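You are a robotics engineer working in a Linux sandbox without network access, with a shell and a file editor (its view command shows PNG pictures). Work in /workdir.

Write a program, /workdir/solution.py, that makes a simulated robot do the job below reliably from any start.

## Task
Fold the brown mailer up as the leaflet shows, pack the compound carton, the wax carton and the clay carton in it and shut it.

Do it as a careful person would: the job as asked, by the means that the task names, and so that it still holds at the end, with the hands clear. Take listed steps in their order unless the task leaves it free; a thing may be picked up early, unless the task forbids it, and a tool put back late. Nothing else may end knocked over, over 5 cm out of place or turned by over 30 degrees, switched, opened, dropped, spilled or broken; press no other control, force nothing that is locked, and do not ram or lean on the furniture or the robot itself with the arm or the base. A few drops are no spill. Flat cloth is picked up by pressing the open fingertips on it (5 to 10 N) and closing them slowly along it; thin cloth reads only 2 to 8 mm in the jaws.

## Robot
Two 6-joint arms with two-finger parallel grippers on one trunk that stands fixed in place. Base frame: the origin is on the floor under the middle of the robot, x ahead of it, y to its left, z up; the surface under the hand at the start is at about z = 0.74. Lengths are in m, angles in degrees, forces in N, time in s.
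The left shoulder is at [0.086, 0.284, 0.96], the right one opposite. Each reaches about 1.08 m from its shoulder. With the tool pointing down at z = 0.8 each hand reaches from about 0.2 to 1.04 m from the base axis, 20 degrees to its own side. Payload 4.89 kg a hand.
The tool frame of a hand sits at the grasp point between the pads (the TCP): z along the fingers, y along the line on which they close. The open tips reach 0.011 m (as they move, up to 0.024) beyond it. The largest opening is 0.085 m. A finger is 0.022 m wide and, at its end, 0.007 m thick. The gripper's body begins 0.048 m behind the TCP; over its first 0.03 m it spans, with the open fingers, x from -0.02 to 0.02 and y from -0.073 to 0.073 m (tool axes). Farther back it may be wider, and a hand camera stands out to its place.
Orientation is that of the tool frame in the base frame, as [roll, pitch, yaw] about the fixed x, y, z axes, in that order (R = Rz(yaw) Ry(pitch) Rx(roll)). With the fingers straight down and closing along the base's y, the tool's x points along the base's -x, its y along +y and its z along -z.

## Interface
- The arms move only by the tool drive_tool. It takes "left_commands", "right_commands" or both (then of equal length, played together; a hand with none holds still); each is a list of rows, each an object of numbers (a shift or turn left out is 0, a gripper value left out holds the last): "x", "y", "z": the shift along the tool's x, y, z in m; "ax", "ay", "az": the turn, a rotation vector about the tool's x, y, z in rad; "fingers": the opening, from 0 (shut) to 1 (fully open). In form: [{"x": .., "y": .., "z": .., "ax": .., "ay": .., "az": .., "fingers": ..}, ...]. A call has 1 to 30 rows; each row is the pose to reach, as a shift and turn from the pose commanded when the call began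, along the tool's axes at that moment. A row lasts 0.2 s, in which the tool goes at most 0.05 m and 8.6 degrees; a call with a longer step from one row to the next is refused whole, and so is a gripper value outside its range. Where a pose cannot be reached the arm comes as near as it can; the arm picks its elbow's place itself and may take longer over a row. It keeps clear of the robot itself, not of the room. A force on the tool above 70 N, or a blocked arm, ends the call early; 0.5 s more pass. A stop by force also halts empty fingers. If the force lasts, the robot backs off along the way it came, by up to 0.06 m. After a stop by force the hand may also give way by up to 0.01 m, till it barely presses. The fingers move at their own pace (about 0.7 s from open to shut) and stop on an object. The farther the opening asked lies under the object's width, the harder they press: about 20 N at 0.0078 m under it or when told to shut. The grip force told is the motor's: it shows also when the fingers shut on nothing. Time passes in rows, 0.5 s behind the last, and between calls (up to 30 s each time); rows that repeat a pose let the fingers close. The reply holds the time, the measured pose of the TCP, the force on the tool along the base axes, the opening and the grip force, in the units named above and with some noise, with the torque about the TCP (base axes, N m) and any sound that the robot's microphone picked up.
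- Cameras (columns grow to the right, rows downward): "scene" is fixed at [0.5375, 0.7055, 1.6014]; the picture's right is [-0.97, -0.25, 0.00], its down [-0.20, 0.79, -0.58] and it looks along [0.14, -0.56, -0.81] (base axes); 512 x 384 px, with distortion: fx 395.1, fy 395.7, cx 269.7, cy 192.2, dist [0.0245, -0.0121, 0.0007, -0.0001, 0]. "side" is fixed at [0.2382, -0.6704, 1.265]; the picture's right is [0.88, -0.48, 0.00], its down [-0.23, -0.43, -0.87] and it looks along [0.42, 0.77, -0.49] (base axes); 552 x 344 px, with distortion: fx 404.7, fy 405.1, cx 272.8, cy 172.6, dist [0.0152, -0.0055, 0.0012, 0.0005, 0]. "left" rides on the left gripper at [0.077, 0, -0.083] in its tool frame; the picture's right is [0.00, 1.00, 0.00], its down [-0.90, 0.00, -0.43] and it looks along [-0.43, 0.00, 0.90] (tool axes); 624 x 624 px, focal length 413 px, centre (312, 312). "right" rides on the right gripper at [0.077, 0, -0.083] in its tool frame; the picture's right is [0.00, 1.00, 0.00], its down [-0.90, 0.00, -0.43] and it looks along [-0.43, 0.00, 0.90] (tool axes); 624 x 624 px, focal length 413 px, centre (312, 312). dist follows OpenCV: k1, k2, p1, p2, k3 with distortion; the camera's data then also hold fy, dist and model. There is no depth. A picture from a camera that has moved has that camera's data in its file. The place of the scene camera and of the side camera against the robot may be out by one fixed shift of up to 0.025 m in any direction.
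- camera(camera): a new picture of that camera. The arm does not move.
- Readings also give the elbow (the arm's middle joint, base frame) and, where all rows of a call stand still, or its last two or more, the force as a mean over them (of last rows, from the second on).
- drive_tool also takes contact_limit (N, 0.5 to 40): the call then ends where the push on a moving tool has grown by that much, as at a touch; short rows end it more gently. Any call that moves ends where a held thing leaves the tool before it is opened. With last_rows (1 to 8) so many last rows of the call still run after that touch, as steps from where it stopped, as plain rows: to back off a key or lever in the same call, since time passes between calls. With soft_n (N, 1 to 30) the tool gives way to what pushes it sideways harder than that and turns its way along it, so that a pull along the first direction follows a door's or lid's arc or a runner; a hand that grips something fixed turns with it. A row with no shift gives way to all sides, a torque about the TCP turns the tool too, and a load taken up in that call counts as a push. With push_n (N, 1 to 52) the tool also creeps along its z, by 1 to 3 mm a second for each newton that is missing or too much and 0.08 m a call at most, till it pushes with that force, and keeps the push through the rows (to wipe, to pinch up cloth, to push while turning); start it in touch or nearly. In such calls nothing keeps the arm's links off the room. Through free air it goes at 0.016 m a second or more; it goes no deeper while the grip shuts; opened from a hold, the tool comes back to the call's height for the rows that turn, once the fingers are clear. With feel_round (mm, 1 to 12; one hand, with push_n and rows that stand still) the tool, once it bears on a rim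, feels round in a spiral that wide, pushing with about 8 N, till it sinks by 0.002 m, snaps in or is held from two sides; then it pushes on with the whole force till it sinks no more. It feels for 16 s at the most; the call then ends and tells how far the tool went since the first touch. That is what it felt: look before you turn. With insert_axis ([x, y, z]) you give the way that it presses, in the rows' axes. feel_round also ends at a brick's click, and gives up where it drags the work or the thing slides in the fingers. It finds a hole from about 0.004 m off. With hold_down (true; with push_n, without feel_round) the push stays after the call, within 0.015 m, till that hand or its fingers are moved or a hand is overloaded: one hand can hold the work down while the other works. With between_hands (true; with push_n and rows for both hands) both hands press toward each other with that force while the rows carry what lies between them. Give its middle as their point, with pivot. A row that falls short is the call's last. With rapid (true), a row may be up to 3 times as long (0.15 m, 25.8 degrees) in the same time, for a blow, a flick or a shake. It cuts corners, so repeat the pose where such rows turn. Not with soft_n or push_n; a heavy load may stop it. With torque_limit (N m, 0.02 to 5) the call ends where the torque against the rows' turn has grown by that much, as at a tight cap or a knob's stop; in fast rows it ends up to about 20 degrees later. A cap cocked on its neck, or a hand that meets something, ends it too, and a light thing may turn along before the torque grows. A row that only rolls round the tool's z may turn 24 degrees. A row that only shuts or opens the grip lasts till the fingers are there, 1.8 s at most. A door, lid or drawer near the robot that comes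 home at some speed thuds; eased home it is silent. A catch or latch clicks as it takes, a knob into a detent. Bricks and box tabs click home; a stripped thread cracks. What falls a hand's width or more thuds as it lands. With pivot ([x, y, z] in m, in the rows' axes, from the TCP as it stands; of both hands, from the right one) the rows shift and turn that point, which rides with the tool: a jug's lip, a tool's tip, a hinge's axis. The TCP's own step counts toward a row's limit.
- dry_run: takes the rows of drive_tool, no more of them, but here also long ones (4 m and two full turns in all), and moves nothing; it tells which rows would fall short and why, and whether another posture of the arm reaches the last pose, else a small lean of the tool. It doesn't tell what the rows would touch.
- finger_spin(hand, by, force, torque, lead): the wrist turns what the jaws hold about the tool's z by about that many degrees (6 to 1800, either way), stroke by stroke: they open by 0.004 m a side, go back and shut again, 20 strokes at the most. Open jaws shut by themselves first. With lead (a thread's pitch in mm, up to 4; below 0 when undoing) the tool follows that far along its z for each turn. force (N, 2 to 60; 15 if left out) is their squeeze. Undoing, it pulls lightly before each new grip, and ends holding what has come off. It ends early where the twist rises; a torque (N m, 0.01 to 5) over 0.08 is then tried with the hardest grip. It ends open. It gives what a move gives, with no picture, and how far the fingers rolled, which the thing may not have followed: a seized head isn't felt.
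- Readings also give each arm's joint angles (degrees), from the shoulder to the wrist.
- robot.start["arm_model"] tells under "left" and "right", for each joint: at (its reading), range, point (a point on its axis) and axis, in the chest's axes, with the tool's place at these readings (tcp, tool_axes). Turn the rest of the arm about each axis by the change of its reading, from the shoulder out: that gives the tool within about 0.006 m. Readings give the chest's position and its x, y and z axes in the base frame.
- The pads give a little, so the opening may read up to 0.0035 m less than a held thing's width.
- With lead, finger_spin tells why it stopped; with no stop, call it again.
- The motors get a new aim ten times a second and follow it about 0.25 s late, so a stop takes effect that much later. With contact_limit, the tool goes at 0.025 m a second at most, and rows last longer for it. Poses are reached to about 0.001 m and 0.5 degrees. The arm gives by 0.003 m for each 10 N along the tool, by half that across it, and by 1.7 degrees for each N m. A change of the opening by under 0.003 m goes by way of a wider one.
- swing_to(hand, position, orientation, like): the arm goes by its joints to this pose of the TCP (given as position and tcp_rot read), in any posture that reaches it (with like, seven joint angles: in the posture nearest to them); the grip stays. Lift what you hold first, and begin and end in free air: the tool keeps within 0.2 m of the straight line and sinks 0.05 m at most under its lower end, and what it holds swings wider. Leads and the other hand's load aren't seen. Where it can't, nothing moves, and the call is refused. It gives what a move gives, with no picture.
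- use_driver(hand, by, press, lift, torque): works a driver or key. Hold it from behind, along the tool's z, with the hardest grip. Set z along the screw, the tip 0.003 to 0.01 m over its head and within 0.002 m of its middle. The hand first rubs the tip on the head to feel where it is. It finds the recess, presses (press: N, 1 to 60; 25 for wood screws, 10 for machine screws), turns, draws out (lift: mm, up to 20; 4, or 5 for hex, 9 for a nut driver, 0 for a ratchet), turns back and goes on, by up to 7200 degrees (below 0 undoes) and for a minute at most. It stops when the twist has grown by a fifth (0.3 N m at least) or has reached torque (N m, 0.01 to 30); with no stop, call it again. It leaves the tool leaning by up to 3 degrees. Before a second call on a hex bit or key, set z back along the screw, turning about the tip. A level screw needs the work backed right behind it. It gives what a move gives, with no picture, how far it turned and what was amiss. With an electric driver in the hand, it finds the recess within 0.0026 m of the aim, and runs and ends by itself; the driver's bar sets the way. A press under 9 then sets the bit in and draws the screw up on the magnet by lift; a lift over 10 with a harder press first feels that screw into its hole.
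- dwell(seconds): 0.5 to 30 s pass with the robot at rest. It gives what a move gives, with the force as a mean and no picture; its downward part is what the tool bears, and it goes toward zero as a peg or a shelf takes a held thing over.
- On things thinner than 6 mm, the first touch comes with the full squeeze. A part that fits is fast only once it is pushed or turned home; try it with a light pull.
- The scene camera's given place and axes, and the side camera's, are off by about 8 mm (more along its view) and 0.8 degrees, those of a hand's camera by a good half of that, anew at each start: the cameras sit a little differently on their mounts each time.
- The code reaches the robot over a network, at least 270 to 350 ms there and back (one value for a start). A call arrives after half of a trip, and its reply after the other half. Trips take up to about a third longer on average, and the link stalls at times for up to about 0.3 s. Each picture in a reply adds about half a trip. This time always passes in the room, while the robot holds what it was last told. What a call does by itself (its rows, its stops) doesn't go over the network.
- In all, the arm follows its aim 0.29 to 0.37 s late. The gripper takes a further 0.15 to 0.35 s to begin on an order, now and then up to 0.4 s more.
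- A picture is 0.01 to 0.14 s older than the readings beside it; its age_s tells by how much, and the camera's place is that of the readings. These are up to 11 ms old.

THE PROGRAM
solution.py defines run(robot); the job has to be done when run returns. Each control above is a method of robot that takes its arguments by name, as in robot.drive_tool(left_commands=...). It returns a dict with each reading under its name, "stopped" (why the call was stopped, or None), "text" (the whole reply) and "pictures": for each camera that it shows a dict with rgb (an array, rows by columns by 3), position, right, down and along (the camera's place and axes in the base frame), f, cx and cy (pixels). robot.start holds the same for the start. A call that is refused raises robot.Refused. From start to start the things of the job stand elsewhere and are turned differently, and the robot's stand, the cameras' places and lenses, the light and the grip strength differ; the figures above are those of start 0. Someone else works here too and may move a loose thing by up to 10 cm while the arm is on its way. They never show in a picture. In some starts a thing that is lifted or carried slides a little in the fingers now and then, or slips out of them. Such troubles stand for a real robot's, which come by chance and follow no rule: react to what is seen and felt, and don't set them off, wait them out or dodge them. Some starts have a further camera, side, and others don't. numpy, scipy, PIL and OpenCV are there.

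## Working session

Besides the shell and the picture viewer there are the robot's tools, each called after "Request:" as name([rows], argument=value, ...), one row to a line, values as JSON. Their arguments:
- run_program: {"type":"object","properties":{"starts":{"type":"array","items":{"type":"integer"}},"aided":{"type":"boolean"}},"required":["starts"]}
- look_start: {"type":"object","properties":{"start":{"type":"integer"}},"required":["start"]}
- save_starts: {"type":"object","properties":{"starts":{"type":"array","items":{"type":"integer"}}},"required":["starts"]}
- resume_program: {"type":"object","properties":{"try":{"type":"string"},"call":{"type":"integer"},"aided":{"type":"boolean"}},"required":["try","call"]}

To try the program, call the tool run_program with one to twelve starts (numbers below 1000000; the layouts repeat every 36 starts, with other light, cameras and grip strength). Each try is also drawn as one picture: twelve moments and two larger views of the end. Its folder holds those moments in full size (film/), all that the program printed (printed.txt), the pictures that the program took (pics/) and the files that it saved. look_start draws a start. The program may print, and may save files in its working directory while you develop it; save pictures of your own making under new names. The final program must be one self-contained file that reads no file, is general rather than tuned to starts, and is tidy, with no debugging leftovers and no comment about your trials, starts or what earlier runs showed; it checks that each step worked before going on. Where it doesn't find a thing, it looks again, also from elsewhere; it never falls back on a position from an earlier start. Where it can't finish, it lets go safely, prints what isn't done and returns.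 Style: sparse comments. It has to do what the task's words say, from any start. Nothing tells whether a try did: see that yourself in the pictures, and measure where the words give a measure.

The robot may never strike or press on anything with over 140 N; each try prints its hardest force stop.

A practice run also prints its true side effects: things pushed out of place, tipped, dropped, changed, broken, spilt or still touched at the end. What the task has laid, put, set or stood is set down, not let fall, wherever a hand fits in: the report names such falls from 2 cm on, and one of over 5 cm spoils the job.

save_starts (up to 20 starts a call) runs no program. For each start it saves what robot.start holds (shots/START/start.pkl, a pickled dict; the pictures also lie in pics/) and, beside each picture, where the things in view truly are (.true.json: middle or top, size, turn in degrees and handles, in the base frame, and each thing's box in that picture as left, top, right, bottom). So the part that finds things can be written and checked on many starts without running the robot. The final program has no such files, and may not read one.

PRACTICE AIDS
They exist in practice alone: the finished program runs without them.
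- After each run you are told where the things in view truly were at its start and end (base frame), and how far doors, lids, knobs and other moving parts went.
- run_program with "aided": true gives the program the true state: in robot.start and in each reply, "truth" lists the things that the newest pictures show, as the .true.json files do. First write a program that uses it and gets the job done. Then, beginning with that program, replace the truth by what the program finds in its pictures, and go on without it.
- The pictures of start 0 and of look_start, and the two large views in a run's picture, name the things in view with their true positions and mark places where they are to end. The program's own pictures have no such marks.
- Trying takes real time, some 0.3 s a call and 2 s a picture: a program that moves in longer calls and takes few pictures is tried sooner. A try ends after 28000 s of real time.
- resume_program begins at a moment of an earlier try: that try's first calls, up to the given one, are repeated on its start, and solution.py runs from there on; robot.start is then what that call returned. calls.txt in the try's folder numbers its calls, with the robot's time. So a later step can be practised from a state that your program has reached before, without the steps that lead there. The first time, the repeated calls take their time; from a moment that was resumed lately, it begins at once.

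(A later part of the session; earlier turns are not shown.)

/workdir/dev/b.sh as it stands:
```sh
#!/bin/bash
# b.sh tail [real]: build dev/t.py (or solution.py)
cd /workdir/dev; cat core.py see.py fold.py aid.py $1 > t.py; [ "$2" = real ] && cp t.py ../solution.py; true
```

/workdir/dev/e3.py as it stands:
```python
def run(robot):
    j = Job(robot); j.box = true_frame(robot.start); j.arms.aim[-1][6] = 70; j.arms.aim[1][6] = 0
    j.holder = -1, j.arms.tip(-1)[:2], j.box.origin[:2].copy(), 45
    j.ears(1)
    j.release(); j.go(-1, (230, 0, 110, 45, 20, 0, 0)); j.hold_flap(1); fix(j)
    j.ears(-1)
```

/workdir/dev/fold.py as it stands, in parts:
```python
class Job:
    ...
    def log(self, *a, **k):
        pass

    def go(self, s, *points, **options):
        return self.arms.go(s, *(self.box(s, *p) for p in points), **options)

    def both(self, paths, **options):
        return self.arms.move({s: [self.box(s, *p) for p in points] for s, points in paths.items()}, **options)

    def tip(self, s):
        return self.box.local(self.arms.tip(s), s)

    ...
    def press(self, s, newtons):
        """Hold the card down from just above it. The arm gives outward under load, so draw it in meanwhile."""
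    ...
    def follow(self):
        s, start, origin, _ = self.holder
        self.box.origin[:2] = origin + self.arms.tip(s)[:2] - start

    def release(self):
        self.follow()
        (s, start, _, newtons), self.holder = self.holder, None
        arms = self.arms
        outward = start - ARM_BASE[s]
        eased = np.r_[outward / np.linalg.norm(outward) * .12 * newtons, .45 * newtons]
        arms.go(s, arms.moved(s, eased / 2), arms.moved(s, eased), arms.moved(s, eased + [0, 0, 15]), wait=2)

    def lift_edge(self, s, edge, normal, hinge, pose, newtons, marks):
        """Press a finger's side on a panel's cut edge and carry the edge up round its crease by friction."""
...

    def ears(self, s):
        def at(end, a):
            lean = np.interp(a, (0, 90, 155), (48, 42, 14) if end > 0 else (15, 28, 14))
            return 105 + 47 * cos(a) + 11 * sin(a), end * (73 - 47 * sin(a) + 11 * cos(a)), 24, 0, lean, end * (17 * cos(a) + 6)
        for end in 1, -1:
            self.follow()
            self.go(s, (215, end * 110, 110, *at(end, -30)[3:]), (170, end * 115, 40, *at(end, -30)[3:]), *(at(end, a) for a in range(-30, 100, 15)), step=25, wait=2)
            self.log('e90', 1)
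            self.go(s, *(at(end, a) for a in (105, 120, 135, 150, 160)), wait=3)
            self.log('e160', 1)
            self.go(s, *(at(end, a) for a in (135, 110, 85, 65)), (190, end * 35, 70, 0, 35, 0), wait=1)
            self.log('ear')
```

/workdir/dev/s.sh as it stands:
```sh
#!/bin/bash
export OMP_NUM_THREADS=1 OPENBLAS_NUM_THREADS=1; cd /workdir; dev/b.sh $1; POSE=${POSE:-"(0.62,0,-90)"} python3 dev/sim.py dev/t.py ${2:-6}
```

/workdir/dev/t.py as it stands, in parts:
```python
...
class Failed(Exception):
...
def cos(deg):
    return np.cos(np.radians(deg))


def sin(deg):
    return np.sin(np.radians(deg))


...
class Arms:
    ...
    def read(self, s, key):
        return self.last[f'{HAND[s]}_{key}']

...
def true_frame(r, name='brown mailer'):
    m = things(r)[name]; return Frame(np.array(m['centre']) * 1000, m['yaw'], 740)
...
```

View /workdir/dev/m.png

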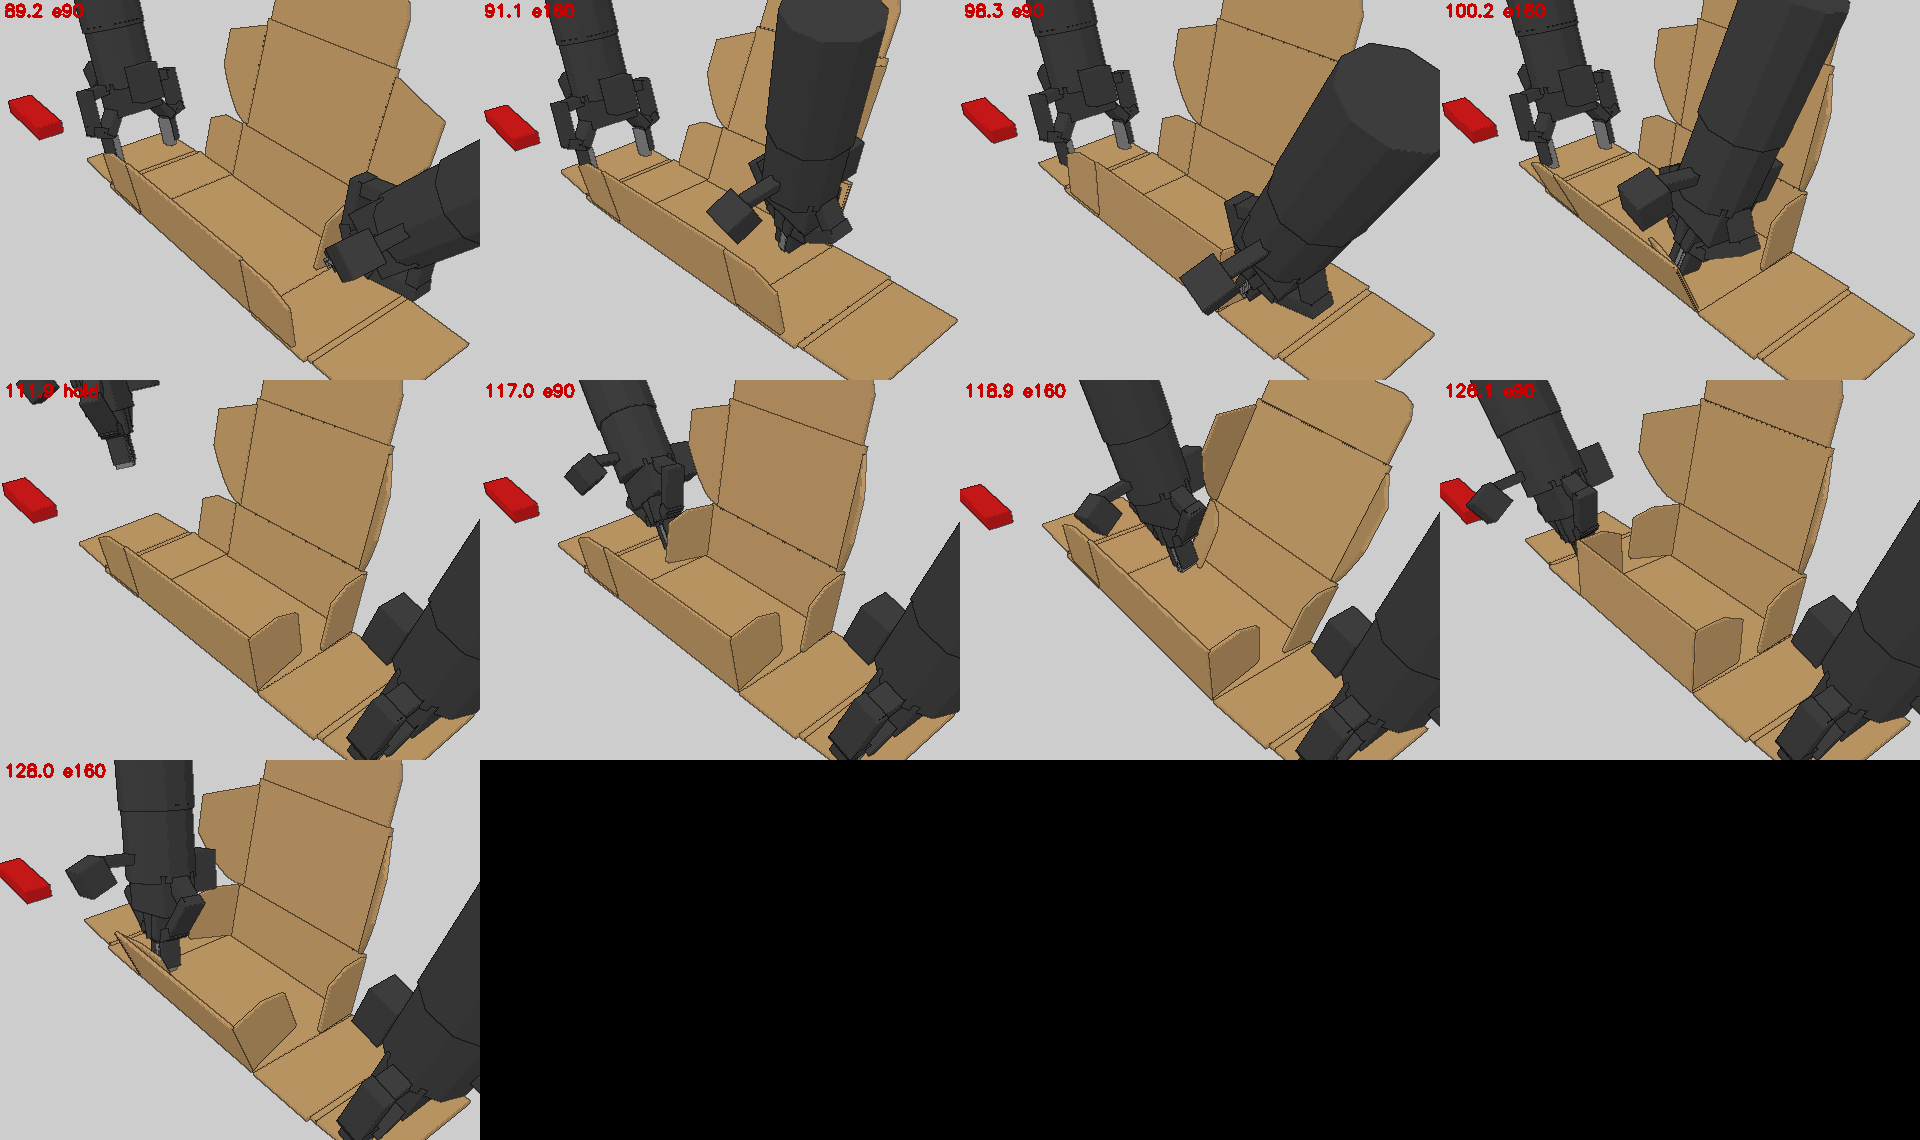

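```bash
cd /workdir; python3 - <<'E'
s=open('dev/fold.py').read()
a=s.index("    def ears(")
s=s[:a]+'''    def ears(self, s):
        def at(end, a):
            lx = np.interp(a, (0, 90, 155), (56, 54, 22) if end > 0 else (18, 32, 20))
            ly = np.interp(a, (0, 45, 90, 155), (14, 0, -8, -20) if end > 0 else (-25, -18, -6, 16))
            return 105 + 49 * cos(a) + 11 * sin(a), end * (73 - 49 * sin(a) + 11 * cos(a)), 25, 0, lx, ly
        for end in 1, -1:
            self.follow()
            self.go(s, (215, end * 110, 90, *at(end, -30)[3:]), (175, end * 118, 35, *at(end, -30)[3:]), *(at(end, a) for a in range(-30, 100, 15)), step=25, wait=2)
            self.log('e90', 1)
            self.go(s, *(at(end, a) for a in (105, 120, 135, 145, 158 if end > 0 else 150)), wait=3)
            self.log('e160', 1)
            self.go(s, *(at(end, a) for a in (135, 110, 85, 65)), (195, end * 30, 60, 0, 45, 0), wait=1)
            self.log('ear')

    def side_wall(self, s):
        self.both({-s: [(60, -5, 130, 90, 15), (45, -5, 40, 90, 15), (45, -5, 12, 90, 15)], s: [(285, 0, 100, 90), (285, 0, 30, 90)]}, wait=2)
        self.press(-s, 30)
        self.log('hold', 1)
        for _ in range(3):
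            if self.lift_edge(s, (264.5, 0), (1, 0), (108.2, 0), (90,), 5, (14, 32, 56)) >= 32:
                break
        else:
            raise Failed('side')
        self.log('lifted', 1)

        def inner_finger(x, z, lean, opening):
            return x + opening / 2 * cos(lean), -10, z - opening / 2 * sin(lean), 0, lean, 0, opening

        def raising(a):
            return inner_finger(108.2 + 138 * cos(a) + 8 * sin(a), 138 * sin(a) - 4 * cos(a), 40, np.interp(a, (35, 80), (0, 64)))

        def rolling(a):
            lean, r = np.interp(a, (0, 90, 135, 180), (40, 32, 15, 0)), np.interp(a, (0, 90, 180), (58, 52, 46))
            off = np.interp(a, (0, 60), (8, 1.5))
            x, z = np.interp(a, (90, 120), (108.2, 101.3)) - r * sin(a) + off * cos(a), 75 + r * cos(a) + off * sin(a)
            return inner_finger(x, z, lean, 64 if a < 90 else (110.5 - x) / cos(lean))
        self.go(s, (290, -10, 60, 20, 30), (278, -10, 14, 0, 40), *map(raising, range(6, 91, 7)), wait=2)
        self.log('o90', 1)
        for aa in (15, 30, 45), (60, 75, 90), (100, 110, 120, 130), (140, 150, 160), (170, 180):
            self.go(s, *map(rolling, aa), step=6, wait=3)
            self.log(f'r{aa[-1]}', 1)
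        self.go(s, (104.8, -10, 29), wait=5)
        self.log('pinch', 2)
        self.go(s, (104.8, -10, 29, 0, 0, 0, 30), wait=3)
        self.log('open')
        self.go(s, (104.8, -10, 110, 0, 0, 0, 30), wait=1)
        self.log('side', 2)
        self.release()

'''
open('dev/fold.py','w').write(s)
E
LOAD=walls SAVE=ears dev/s.sh e3.py | cut -c1-200
cat > dev/e4.py <<'E'
def run(robot):
    j = Job(robot); j.box = true_frame(robot.start); j.arms.aim[1][6] = 70; j.arms.aim[-1][6] = 0
    j.holder = 1, j.arms.tip(1)[:2], j.box.origin[:2].copy(), 45
    j.release(); j.both({1: [(230, 0, 110, 90, 10, 0, 0)], -1: [(200, -20, 140, 45, 25)]})
    j.side_wall(1)
E
LOAD=ears SAVE=side dev/s.sh e4.py | cut -c1-220
```

```text
   89 e90      r(116 24 25.0) f(1.3 0.4 0.2) | F80 B91 rbe82 lT-2 lI2 | off [-1. -3.] -1  T l:leftinnerwall=11 r:rightbackear=12
      !! 89.4 right hand body geom 5 touches right lid wing 2.6N
   91 e160     r(65 45 25.5) f(5.1 -0.1 1.2) | F69 B72 Lid-2 lfe1 rfe-1 lbe1 rbe151 lO2 rO-1 lT0 rW84 | off [-4.  4.] 1 tilt4  T l:leftinnerwall=12 r:rightbackear=3 r*:rightlidwing=30 r*:rightfrontear
   93 ear      r(195 30 60.0) f(0.0 0.0 -0.0) | F80 B78 Lid0 lfe0 rfe0 lbe0 rbe82 lO0 rO0 lT-2 rW42 | off [-3.  4.] 1  T l:leftinnerwall=11 r*:rightfrontear=1 r*:rightlidwing=3 r:rightbackear=2
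   98 e90      r(116 -24 25.1) f(1.4 -0.5 0.3) | F91 rfe82 | off [-2.  5.] 1  T l:leftinnerwall=11 r:rightfrontear=3 r*:rightfrontear=4
  100 e160     r(68 -39 25.1) f(0.9 1.0 0.4) | F72 rfe153 | off [-2.  5.] 1  T l:leftinnerwall=11 r*:rightfrontear=4 r:rightfrontear=2
  102 ear      r(195 -30 60.0) f(0.0 0.0 -0.0) | F80 rfe83 | off [-2.  5.] 1  T l:leftinnerwall=11 r:rightfrontear=1 r*:rightfrontear=2
  112 hold     l(-230 -0 110.1) f(0.0 0.0 0.0) r(225 0 4.0) f(-1.3 1.4 44.8) | lT0 rT-2 lI0 rI1 | off [-3.  5.] 1  T l:leftinnerwall=11 r:rightinnerwall=11
      fix [-2.6  4.7] 1.0
  117 e90      l(-116 24 25.0) f(-1.2 0.4 0.3) | B92 lbe83 | off [-0. -2.] 0  T r:rightinnerwall=11 l:leftbackear=2
      !! 117.0 left hand body geom 5 touches left lid wing 2.2N
  118 e160     l(-64 44 24.8) f(-1.3 -0.7 -0.1) | B67 lbe145 | off [4. 4.] -1  T l:leftbackear=3 r:rightinnerwall=12 l*:leftbackear=3 l*:leftlidwing=14 l*:leftfrontear=26
  121 ear      l(-195 30 60.0) f(0.0 0.0 -0.0) | B78 lbe78 | off [3. 4.] -1  T l:leftbackear=1 r:rightinnerwall=11
  125 e90      l(-116 -24 25.1) f(-1.4 -0.4 0.3) | F92 lfe83 rfe84 rI2 | off [2. 6.] -1  T r:rightinnerwall=11 l:leftfrontear=2 l*:leftfrontear=2
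  127 e160     l(-68 -39 25.1) f(-0.9 1.0 0.4) | F72 lfe154 rfe83 | off [2. 5.] -1  T l*:leftfrontear=3 r:rightinnerwall=11 l:leftfrontear=3
  130 ear      l(-195 -30 60.0) f(0.0 0.0 -0.0) | F80 lfe84 | off [2. 5.] -1  T l:leftfrontear=2 r:rightinnerwall=11 l*:leftfrontear=1
robot 130s, real 4s, calls 17, fmax 48
  139 hold     l(-45 -5 5.3) f(0.7 0.7 30.0) r(285 -0 30.1) f(0.0 0.0 0.0) | F80 B78 lfe84 rfe83 lbe78 rbe82 rW42 | off [-0. -0.] 0  T r:rightinnerwall=11
  142 edge     r(274 0 0.2) f(4.8 -0.0 0.1) |  | off [0. 0.] 0  T r:table=2 r:rightinnerwall=3
  144 lift14   r(268 0 38.0) f(4.7 -0.0 0.4) | rO7 rT7 rI7 | off [0. 0.] 0  T r:rightinnerwall=3
  146 lift32   r(246 0 81.9) f(3.9 -0.0 1.0) | rO19 rT14 rI13 | off [-1.  0.] 0  T r:rightinnerwall=2
  148 lift56   r(187 0 116.1) f(0.0 0.0 0.0) | rO7 rT1 rI0 | off [-1.  0.] 0  T r:rightinnerwall=2
  149 lifted   r(250 0 86.9) f(0.0 0.0 0.0) |  | off [-1.  0.] 0  T 
  155 o90      r(141 -10 118.0) f(2.7 0.2 1.6) | B71 Lid-1 rfe88 rbe86 rO80 rT8 rI7 rW78 | off [-5.  0.] 0  T r*:rightinnerwall=21 r:rightinnerwall=21
  158 r45      r(98 -10 98.1) f(2.5 0.3 2.0) | B72 Lid0 rfe107 rbe100 rO93 rT22 rI15 rW65 | off [-5.  0.] 0  T r*:rightinnerwall=1 r:rightinnerwall=5
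      !! 159.2 right hand body geom 5 touches right lid wing 0.3N
  161 r90      r(83 -9 61.3) f(0.3 -0.0 5.1) | B76 Lid-1 rfe97 rbe102 rO91 rT51 rI42 rW70 | off [-5.  0.] 0  T r:rightinnerwall=4 r*:rightlidwing=0
  163 r130     r(86 -10 38.1) f(-0.6 0.1 2.8) | F81 B79 rfe89 rbe89 rO88 rT43 rI92 rW87 | off [-4.  0.] 0  T r*:rightlidwing=1 r:rightinnerwall=4
  164 r160     r(95 -10 29.9) f(-4.9 -0.4 1.4) | F82 B81 Lid-2 rO89 rT55 rI106 rW95 | off [-4.  0.] 0  T r*:rightlidwing=2 r:rightinnerwall=4
  166 r180     r(104 -11 27.7) f(-5.1 -0.6 -3.8) | F84 B84 Lid-4 rfe90 rbe90 rT84 rI97 rW100 | off [-4.  0.] 0 sound=click  T r*:rightlidwing=2 r:rightinnerwall=9
  167 pinch    r(103 -11 27.9) f(-2.8 -0.5 -2.7) | F86 B85 rT88 rI93 rW104 | off [-3.  0.] 0  T r*:rightlidwing=3 r:rightinnerwall=20 r:rightouterwall=15
  168 open     r(105 -10 28.8) f(1.4 -0.8 -0.4) | rT85 rI87 rW99 | off [-3.  0.] 0  T r*:rightlidwing=3 r:rightouterwall=6 r:rightinnerwall=13
  169 side     r(105 -10 110.0) f(0.0 0.0 -0.0) | Lid0 rT84 rW65 | off [-3.  0.] 0  T r*:rightlidwing=4 r:rightinnerwall=2
robot 170s, real 3s, calls 22, fmax 45
```

View /workdir/dev/m.png

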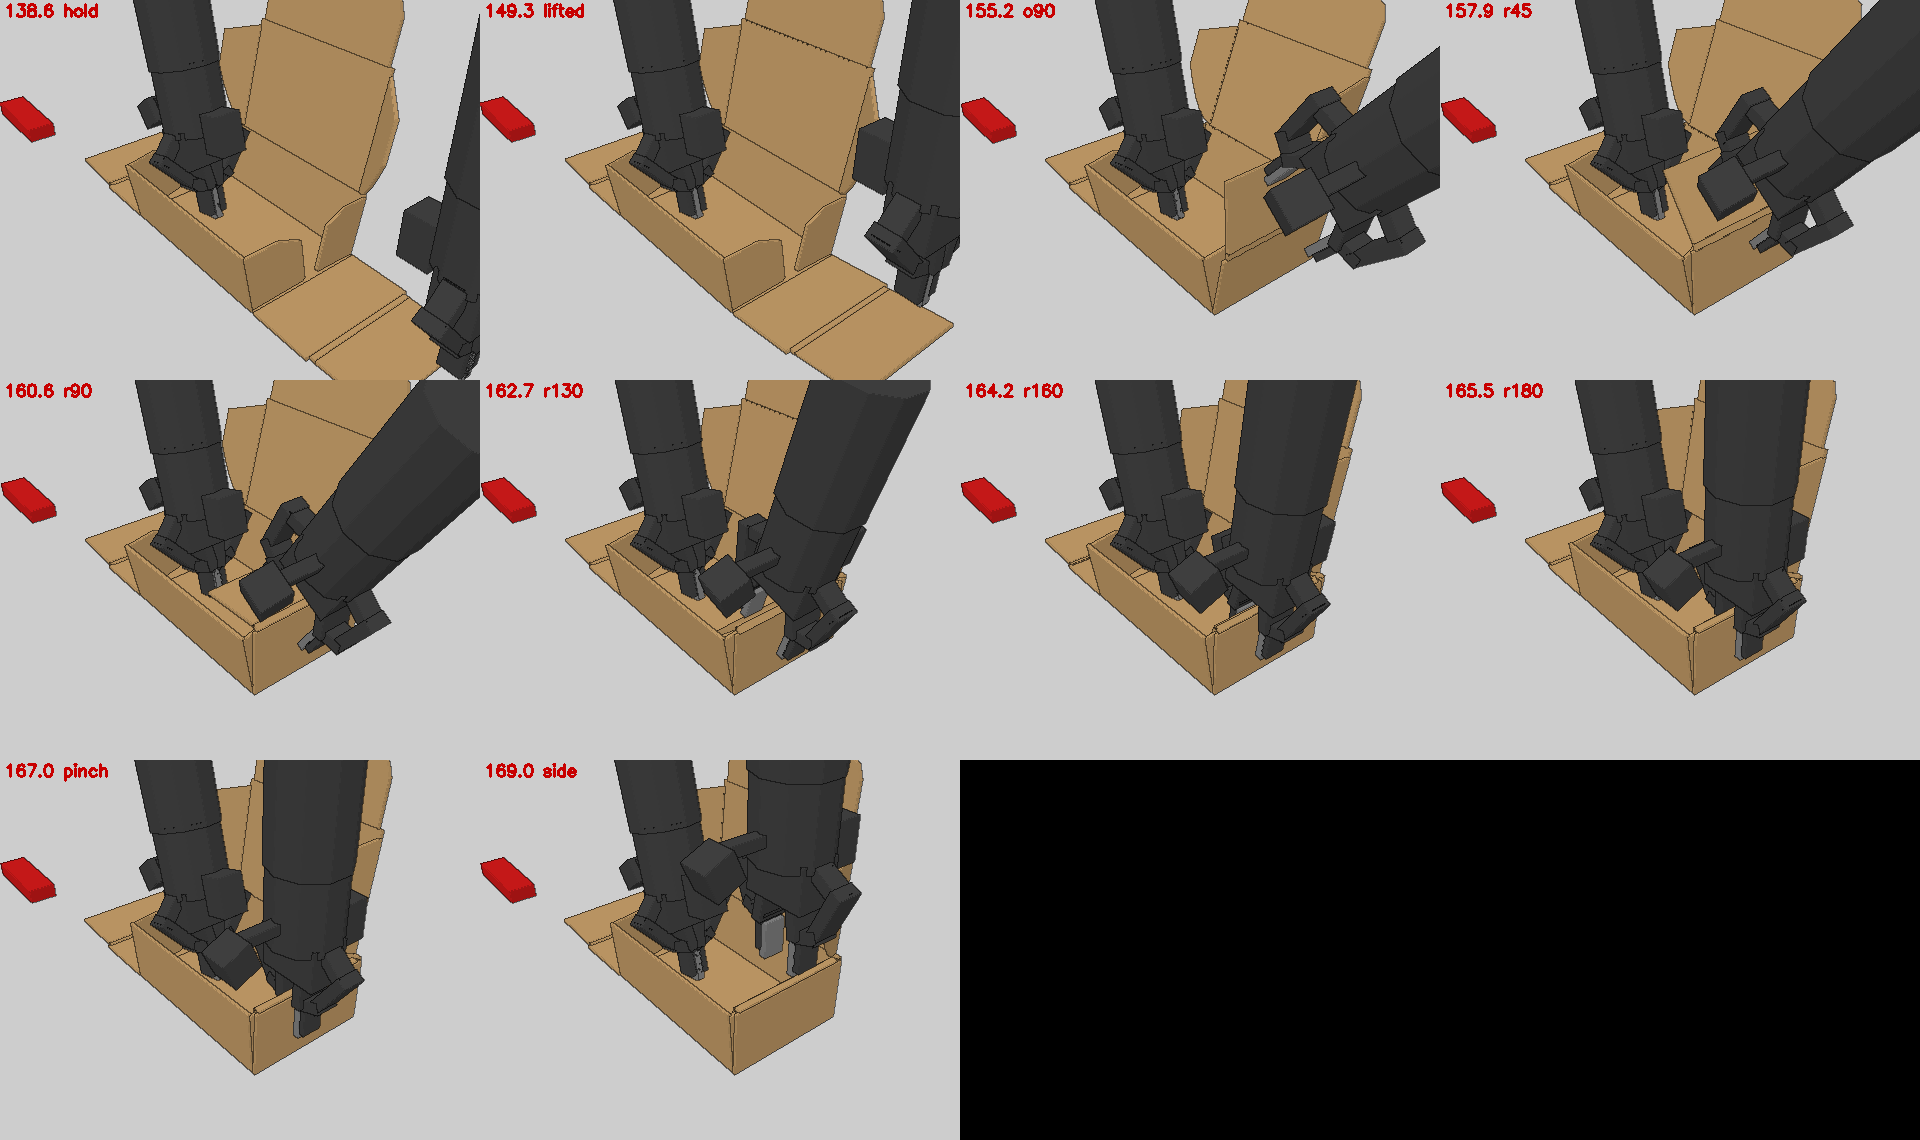

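```bash
cd /workdir; ls; ls dev; wc -l dev/*.py
```

```text
dev
pics
runs
shots
solution.py
start0
aid.py
b.sh
core.py
e1.py
e2.py
e3.py
e4.py
ears.state
fold.py
geo.py
lib0.py
m.png
maps.py
mont.py
s.sh
see.py
side.state
sim.py
t.py
walls.state
   39 dev/aid.py
  159 dev/core.py
   38 dev/e1.py
    5 dev/e2.py
    6 dev/e3.py
    5 dev/e4.py
  203 dev/fold.py
   24 dev/geo.py
  108 dev/lib0.py
   20 dev/maps.py
   20 dev/mont.py
    0 dev/see.py
  311 dev/sim.py
  406 dev/t.py
 1344 total
```

```bash
cd /workdir/dev; cat core.py; cat fold.py
```

```text
"""Fold the mailer, pack the three cartons and shut it.

Places are in mm. A waypoint is (x, y, z, spin, lean x, lean y, opening): the point between the finger tips,
the hand's turn about the vertical, the way its body leans from there in degrees, and the jaws' opening.
The mailer's frame has its origin under the middle of the base, x to the right and y toward the lid.
"""
import cv2
import numpy as np
from scipy.optimize import least_squares
from scipy.spatial.transform import Rotation as Rot

HAND = {1: 'right', -1: 'left'}
ARM_BASE = {1: np.array([60., -420.]), -1: np.array([60., 420.])}
DOWN = np.diag([-1., 1., -1.])


class Failed(Exception):
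    pass


def cos(deg):
    return np.cos(np.radians(deg))


def sin(deg):
    return np.sin(np.radians(deg))


def wrap(deg, period=360):
    return (deg + period / 2) % period - period / 2


def turn2(deg):
    return np.array([[cos(deg), -sin(deg)], [sin(deg), cos(deg)]])


def attitude(w):
    return Rot.from_rotvec([-w[5], w[4], 0], degrees=True).as_matrix() @ Rot.from_euler('z', w[3], degrees=True).as_matrix() @ DOWN


def tip_ahead(opening):
    return np.sqrt(57.5 ** 2 - (opening / 2 - 5.6) ** 2) - 34


def tcp_of(w):
    R = attitude(w)
    return w[:3] - tip_ahead(w[6]) * R[:, 2], R


def waypoint_of(p, R, opening):
    up = -R[:, 2]
    lean = up[:2] / max(np.hypot(*up[:2]), 1e-9) * np.degrees(np.arccos(min(up[2], 1)))
    twist = Rot.from_rotvec([-lean[1], lean[0], 0], degrees=True).as_matrix().T @ R @ DOWN
    return np.r_[p + tip_ahead(opening) * R[:, 2], np.degrees(np.arctan2(twist[1, 0], twist[0, 0])), lean, opening]


class Frame:
    """A place and heading on the table. With side -1, waypoints are mirrored to the left half."""

    def __init__(self, xy, yaw, z):
        self.origin, self.yaw = np.r_[xy[:2], z].astype(float), float(yaw)

    def vector(self, v, side=1):
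        return np.r_[turn2(self.yaw) @ [side * v[0], v[1]], v[2]]

    def point(self, p, side=1):
        return self.origin + self.vector(p, side)

    def local(self, p, side=1):
        return self.unturn(np.asarray(p[:3]) - self.origin, side)

    def unturn(self, v, side=1):
        return np.r_[turn2(-self.yaw) @ v[:2] * [side, 1], v[2]]

    def __call__(self, side, x, y, z, spin=0, lx=0, ly=0, opening=0):
        return np.r_[self.point((x, y, z), side), side * spin + self.yaw + 90, self.vector((lx, ly, 0), side)[:2], opening]


class Arms:
    def __init__(self, robot):
        self.robot, self.last = robot, robot.start
        self.aim = {s: self.measured(s, min(self.gap(s), 85)) for s in HAND}

    def read(self, s, key):
        return self.last[f'{HAND[s]}_{key}']

    def gap(self, s):
        return 1000 * self.read(s, 'finger_gap')

    def force(self, s):
        return np.array(self.last.get(HAND[s] + '_mean force', self.read(s, 'wrist_force')))

    def measured(self, s, opening=None):
        R = Rot.from_euler('xyz', self.read(s, 'tcp_rot'), degrees=True).as_matrix()
        return waypoint_of(1000 * np.array(self.read(s, 'position')), R, self.aim[s][6] if opening is None else opening)

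    def tip(self, s):
        return self.measured(s)[:3]

    def moved(self, s, by):
        w = self.aim[s].copy()
        w[:3] += by
        return w

    def steps(self, s, points, step):
        out, a = [], self.aim[s]
        for b in points:
            n = max(1, int(np.ceil(np.linalg.norm(b[:3] - a[:3]) / step - 1e-6)))
            while True:
                part = [a + (b - a) * k / n for k in range(n + 1)]
                poses = [tcp_of(w) for w in part]
                if all(np.linalg.norm(p - q) < 48 and np.trace(P.T @ Q) > 1 + 2 * cos(8.3) for (p, P), (q, Q) in zip(poses, poses[1:])):
                    break
                n += 1
            out += part[1:]
            a = b
        return out

    def move(self, paths, step=45, wait=0, grip=None, along=None, **options):
        """Play each hand's waypoints; `grip` overrides the opening asked. False if the call was stopped."""
        paths = {s: self.steps(s, points, step) for s, points in paths.items()}
        n = max(map(len, paths.values())) + wait
        paths = {s: v + v[-1:] * (n - len(v)) for s, v in paths.items()}
        for k in range(0, n, 30):
            for s, v in paths.items():
                p0, R0 = tcp_of(self.aim[s])
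                rows, opening = [], self.aim[s][6]
                for w in v[k:k + 30]:
                    p, R = tcp_of(w)
                    values = np.r_[R0.T @ (p - p0) / 1000, Rot.from_matrix(R0.T @ R).as_rotvec()]
                    rows.append(dict(zip(('x', 'y', 'z', 'ax', 'ay', 'az'), values.round(7).tolist())))
                    if grip is not None:
                        rows[-1]['fingers'] = float(grip / 85)
                    elif abs(w[6] - opening) >= 3.2 or w[6] == 0 < opening:
                        opening = w[6]
                        rows[-1]['fingers'] = float(np.clip(opening / 85, 0, 1))
                options[HAND[s] + '_commands'] = rows
                if along is not None:
                    options['insert_axis'] = (R0.T @ along).tolist()
                self.aim[s] = v[k:k + 30][-1]
            self.last = self.robot.drive_tool(**options)
            stopped = self.last['stopped']
            if not stopped and 'push_n' not in options and any(np.linalg.norm(self.tip(s) - self.aim[s][:3]) > 25 for s in paths):
                self.aim = {s: self.measured(s) for s in HAND}
                raise Failed('an arm fell short: ' + self.last['text'][:400])
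            for s in HAND if stopped else paths:
                at_rest = wait and k + 30 >= n and np.linalg.norm(self.force(s)) < 1.2
                if stopped or at_rest or 'push_n' in options:
                    self.aim[s] = self.measured(s)
            if stopped:
                return False
        return True

    def go(self, s, *points, **options):
        return self.move({s: points}, **options)

    def picture(self, camera):
        return self.robot.camera(camera=camera)['pictures'][camera]


class Job:
    def __init__(self, robot):
        self.arms = Arms(robot)
        self.box = None
        self.holder = None

    def log(self, *a, **k):
        pass

    def go(self, s, *points, **options):
        return self.arms.go(s, *(self.box(s, *p) for p in points), **options)

    def both(self, paths, **options):
        return self.arms.move({s: [self.box(s, *p) for p in points] for s, points in paths.items()}, **options)

    def tip(self, s):
        return self.box.local(self.arms.tip(s), s)

    def force(self, s):
        return self.box.unturn(self.arms.force(s), s)

    def touch_down(self, s, depth, step=1.5):
        if self.arms.go(s, self.arms.moved(s, [0, 0, -depth]), step=step, contact_limit=3):
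            raise Failed('the finger found nothing to touch')

    def press(self, s, newtons):
        """Hold the card down from just above it. The arm gives outward under load, so draw it in meanwhile."""
        arms = self.arms
        self.touch_down(s, 16, 2)
        start = arms.tip(s)
        inward = ARM_BASE[s] - start[:2]
        ramp = [arms.moved(s, np.r_[inward / np.linalg.norm(inward) * .12 * newtons * k, 0]) for k in (0, .2, .45, .65, .8, .9, 1)]
        arms.go(s, *ramp, wait=3, push_n=newtons, along=[0, 0, -1], hold_down=True)
        self.holder = s, start[:2], self.box.origin[:2].copy(), newtons
        self.follow()

    def follow(self):
        s, start, origin, _ = self.holder
        self.box.origin[:2] = origin + self.arms.tip(s)[:2] - start

    def release(self):
        self.follow()
        (s, start, _, newtons), self.holder = self.holder, None
        arms = self.arms
        outward = start - ARM_BASE[s]
        eased = np.r_[outward / np.linalg.norm(outward) * .12 * newtons, .45 * newtons]
        arms.go(s, arms.moved(s, eased / 2), arms.moved(s, eased), arms.moved(s, eased + [0, 0, 15]), wait=2)

    def lift_edge(self, s, edge, normal, hinge, pose, newtons, marks):
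        """Press a finger's side on a panel's cut edge and carry the edge up round its crease by friction."""
        edge, normal, arm = np.array(edge, float), np.array(normal, float), np.subtract(edge, hinge)
        arms, radius = self.arms, np.linalg.norm(arm)
        outward = arm / radius
        self.go(s, (*edge + normal * 19, 6, *pose), wait=2)
        self.touch_down(s, 12)
        self.follow()
        self.go(s, (*edge + normal * 15, self.tip(s)[2] + .2, *pose), wait=6, push_n=newtons, along=-self.box.vector((*normal, 0), s))
        self.log('edge')

        def radial(a):
            return self.box.vector((*outward * cos(a), sin(a)), s)

        def facing(a):
            return radial(a) if normal @ outward else self.box.vector((*normal, 0), s)

        reached = 0
        for a, b in zip((0, *marks), marks):
            arc = [arms.moved(s, radius * (radial(t) - radial(a))) for t in np.linspace(a, b, 7)[1:]]
            arms.go(s, *arc, wait=2, push_n=newtons, along=-facing((a + b) / 2))
            self.log(f'lift{b:.0f}')
            if np.linalg.norm(arms.force(s)) < newtons / 2:
                break
            reached = b
        arms.go(s, *(arms.moved(s, radius * (radial(b - d) - radial(b)) + off * facing(b - d)) for d, off in ((b / 8, 2), (b / 4, 6), (b / 2.5, 25))), wait=1)
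        return reached

    def slide(self, poses):
        """Press lightly on the blank with both hands and take it through the given frames."""
        arms = self.arms
        mean = (self.box.yaw + poses[-1].yaw) / 2
        across = turn2(-90 - mean) @ [125, 0]

        def spot(frame, s, z):
            w = frame(1, *s * across, z)
            w[3:6] = frame.yaw - mean, 0, -12 * s
            return w
        arms.move({s: [spot(self.box, s, 60), spot(self.box, s, 10)] for s in HAND}, wait=2)
        for s in HAND:
            self.touch_down(s, 16, 2)
        z = {s: self.tip(s)[2] - 4.5 for s in HAND}
        arms.move({s: [spot(self.box, s, z[s])] for s in HAND}, wait=2)
        self.log('pressed')
        arms.move({s: [spot(f, s, z[s]) for f in poses] for s in HAND}, step=14, wait=2)
        self.box = poses[-1]
        self.log('slid')
        arms.move({s: [spot(self.box, s, 10), spot(self.box, s, 50)] for s in HAND}, wait=1)

    def front_wall(self):
        self.both({-1: [(-10, 45, 40, 0, 25, 5), (-10, 45, 12, 0, 25, 5)], 1: [(40, -165, 30, 0)]}, wait=2)
        self.press(-1, 45)
        self.log('hold', 1)
        self.lift_edge(1, (40, -144), (0, -1), (40, -69), (0,), 11, (20, 40, 60, 80))
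        self.log('lifted', 1)

        def at(a):
            return 40, -69 - 62 * cos(a) - 11 * sin(a), 1.5 + 62 * sin(a) - 7 * cos(a), 0, np.interp(a, (60, 110), (0, 20)), -25
        self.go(1, (40, -168, 25, 0, 0, -25), (40, -158, 9, 0, 0, -25), at(16), *map(at, (30, 45, 60, 75, 90, 105, 120, 135)), step=15, wait=2)
        self.log('f135', 1)
        for a in 145, 155:
            self.go(1, at(a), step=5, wait=3)
            self.log(f'f{a}')
        self.go(1, *map(at, (130, 100)), (50, -120, 70, 0, 20, -10), step=20, wait=1)
        self.log('done', 1)
        self.go(1, (110, -120, 130, 0, 20, -10), (125, 200, 130, 70, 12), (115, 296, 30, 90))

    def hold_flap(self, s):
        self.go(s, (230, 0, 130, 90, 18, 0, 70), (225, 0, 12, 90, 18, 0, 70), wait=2)
        self.press(s, 45)
        self.log('hold', 1)

    def back_wall(self):
        self.release()
        self.go(-1, (10, -8, 30, 0, 0, -15, 80), (10, -8, 12, 0, 0, -15, 80), wait=2)
        self.press(-1, 50)
        for _ in range(3):
            if self.lift_edge(1, (92, 296), (1, 0), (92, 69), (90,), 6, (14, 30, 50)) >= 30:
                break
        else:
            raise Failed('back')
        self.log('lifted', 1)

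        def at(a, r, x, lx=12, ly=15, spin=0):
            return x, 69 + r * cos(a) + 12 * sin(a), r * sin(a) - 8 * cos(a), spin, lx, ly

        def peg(a, x=None):
            return at(a, 232, x or np.interp(a, (25, 70), (84, 70)), 40, np.interp(a, (40, 100), (0, 15)), 90)
        self.go(1, peg(25, 135), peg(7, 135), peg(7), *map(peg, range(15, 101, 8)), wait=1)
        self.log('b100', 1)
        self.go(1, *map(peg, range(90, 29, -12)))
        self.log('rest')
        self.release()
        self.go(-1, (40, -8, 125, 0, 15, -15, 70))
        self.hold_flap(-1)
        self.go(1, *map(peg, range(40, 113, 9)), at(122, 200, 50, 30, 18, 60), at(124, 150, 20, 18, 18, 30))
        self.log('b115', 1)
        self.go(1, at(126, 110, -10), at(128, 64, -30), step=25, wait=2)
        self.log('slid', 1)
        for a in 145, 156:
            self.go(1, at(a, 64, -30), step=5, wait=3)
            self.log(f'b{a}')
        self.go(1, at(128, 64, -30), at(122, 150, 20, 18, 18), at(115, 215, 60, 35, 18), at(95, 232, 70, 40, 15), at(72, 232, 80, 40, 10), at(70, 220, 190, 40, 10), (225, 150, 150, 0, 40, 10), step=35, wait=1)
        self.log('done', 1)

    def ears(self, s):
        def at(end, a):
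            lx = np.interp(a, (0, 90, 155), (56, 54, 22) if end > 0 else (18, 32, 20))
            ly = np.interp(a, (0, 45, 90, 155), (14, 0, -8, -20) if end > 0 else (-25, -18, -6, 16))
            return 105 + 49 * cos(a) + 11 * sin(a), end * (73 - 49 * sin(a) + 11 * cos(a)), 25, 0, lx, ly
        for end in 1, -1:
            self.follow()
            self.go(s, (215, end * 110, 90, *at(end, -30)[3:]), (175, end * 118, 35, *at(end, -30)[3:]), *(at(end, a) for a in range(-30, 100, 15)), step=25, wait=2)
            self.log('e90', 1)
            self.go(s, *(at(end, a) for a in (105, 120, 135, 145, 158 if end > 0 else 150)), wait=3)
            self.log('e160', 1)
            self.go(s, *(at(end, a) for a in (135, 110, 85, 65)), (195, end * 30, 60, 0, 45, 0), wait=1)
            self.log('ear')

    def side_wall(self, s):
        self.both({-s: [(60, -5, 130, 90, 15), (45, -5, 40, 90, 15), (45, -5, 12, 90, 15)], s: [(285, 0, 100, 90), (285, 0, 30, 90)]}, wait=2)
        self.press(-s, 30)
        self.log('hold', 1)
        for _ in range(3):
            if self.lift_edge(s, (264.5, 0), (1, 0), (108.2, 0), (90,), 5, (14, 32, 56)) >= 32:
                break
        else:
            raise Failed('side')
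        self.log('lifted', 1)

        def inner_finger(x, z, lean, opening):
            return x + opening / 2 * cos(lean), -10, z - opening / 2 * sin(lean), 0, lean, 0, opening

        def raising(a):
            return inner_finger(108.2 + 138 * cos(a) + 8 * sin(a), 138 * sin(a) - 4 * cos(a), 40, np.interp(a, (35, 80), (0, 64)))

        def rolling(a):
            lean, r = np.interp(a, (0, 90, 135, 180), (40, 32, 15, 0)), np.interp(a, (0, 90, 180), (58, 52, 46))
            off = np.interp(a, (0, 60), (8, 1.5))
            x, z = np.interp(a, (90, 120), (108.2, 101.3)) - r * sin(a) + off * cos(a), 75 + r * cos(a) + off * sin(a)
            return inner_finger(x, z, lean, 64 if a < 90 else (110.5 - x) / cos(lean))
        self.go(s, (290, -10, 60, 20, 30), (278, -10, 14, 0, 40), *map(raising, range(6, 91, 7)), wait=2)
        self.log('o90', 1)
        for aa in (15, 30, 45), (60, 75, 90), (100, 110, 120, 130), (140, 150, 160), (170, 180):
            self.go(s, *map(rolling, aa), step=6, wait=3)
            self.log(f'r{aa[-1]}', 1)
        self.go(s, (104.8, -10, 29), wait=5)
        self.log('pinch', 2)
        self.go(s, (104.8, -10, 29, 0, 0, 0, 30), wait=3)
        self.log('open')
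        self.go(s, (104.8, -10, 110, 0, 0, 0, 30), wait=1)
        self.log('side', 2)
        self.release()
```

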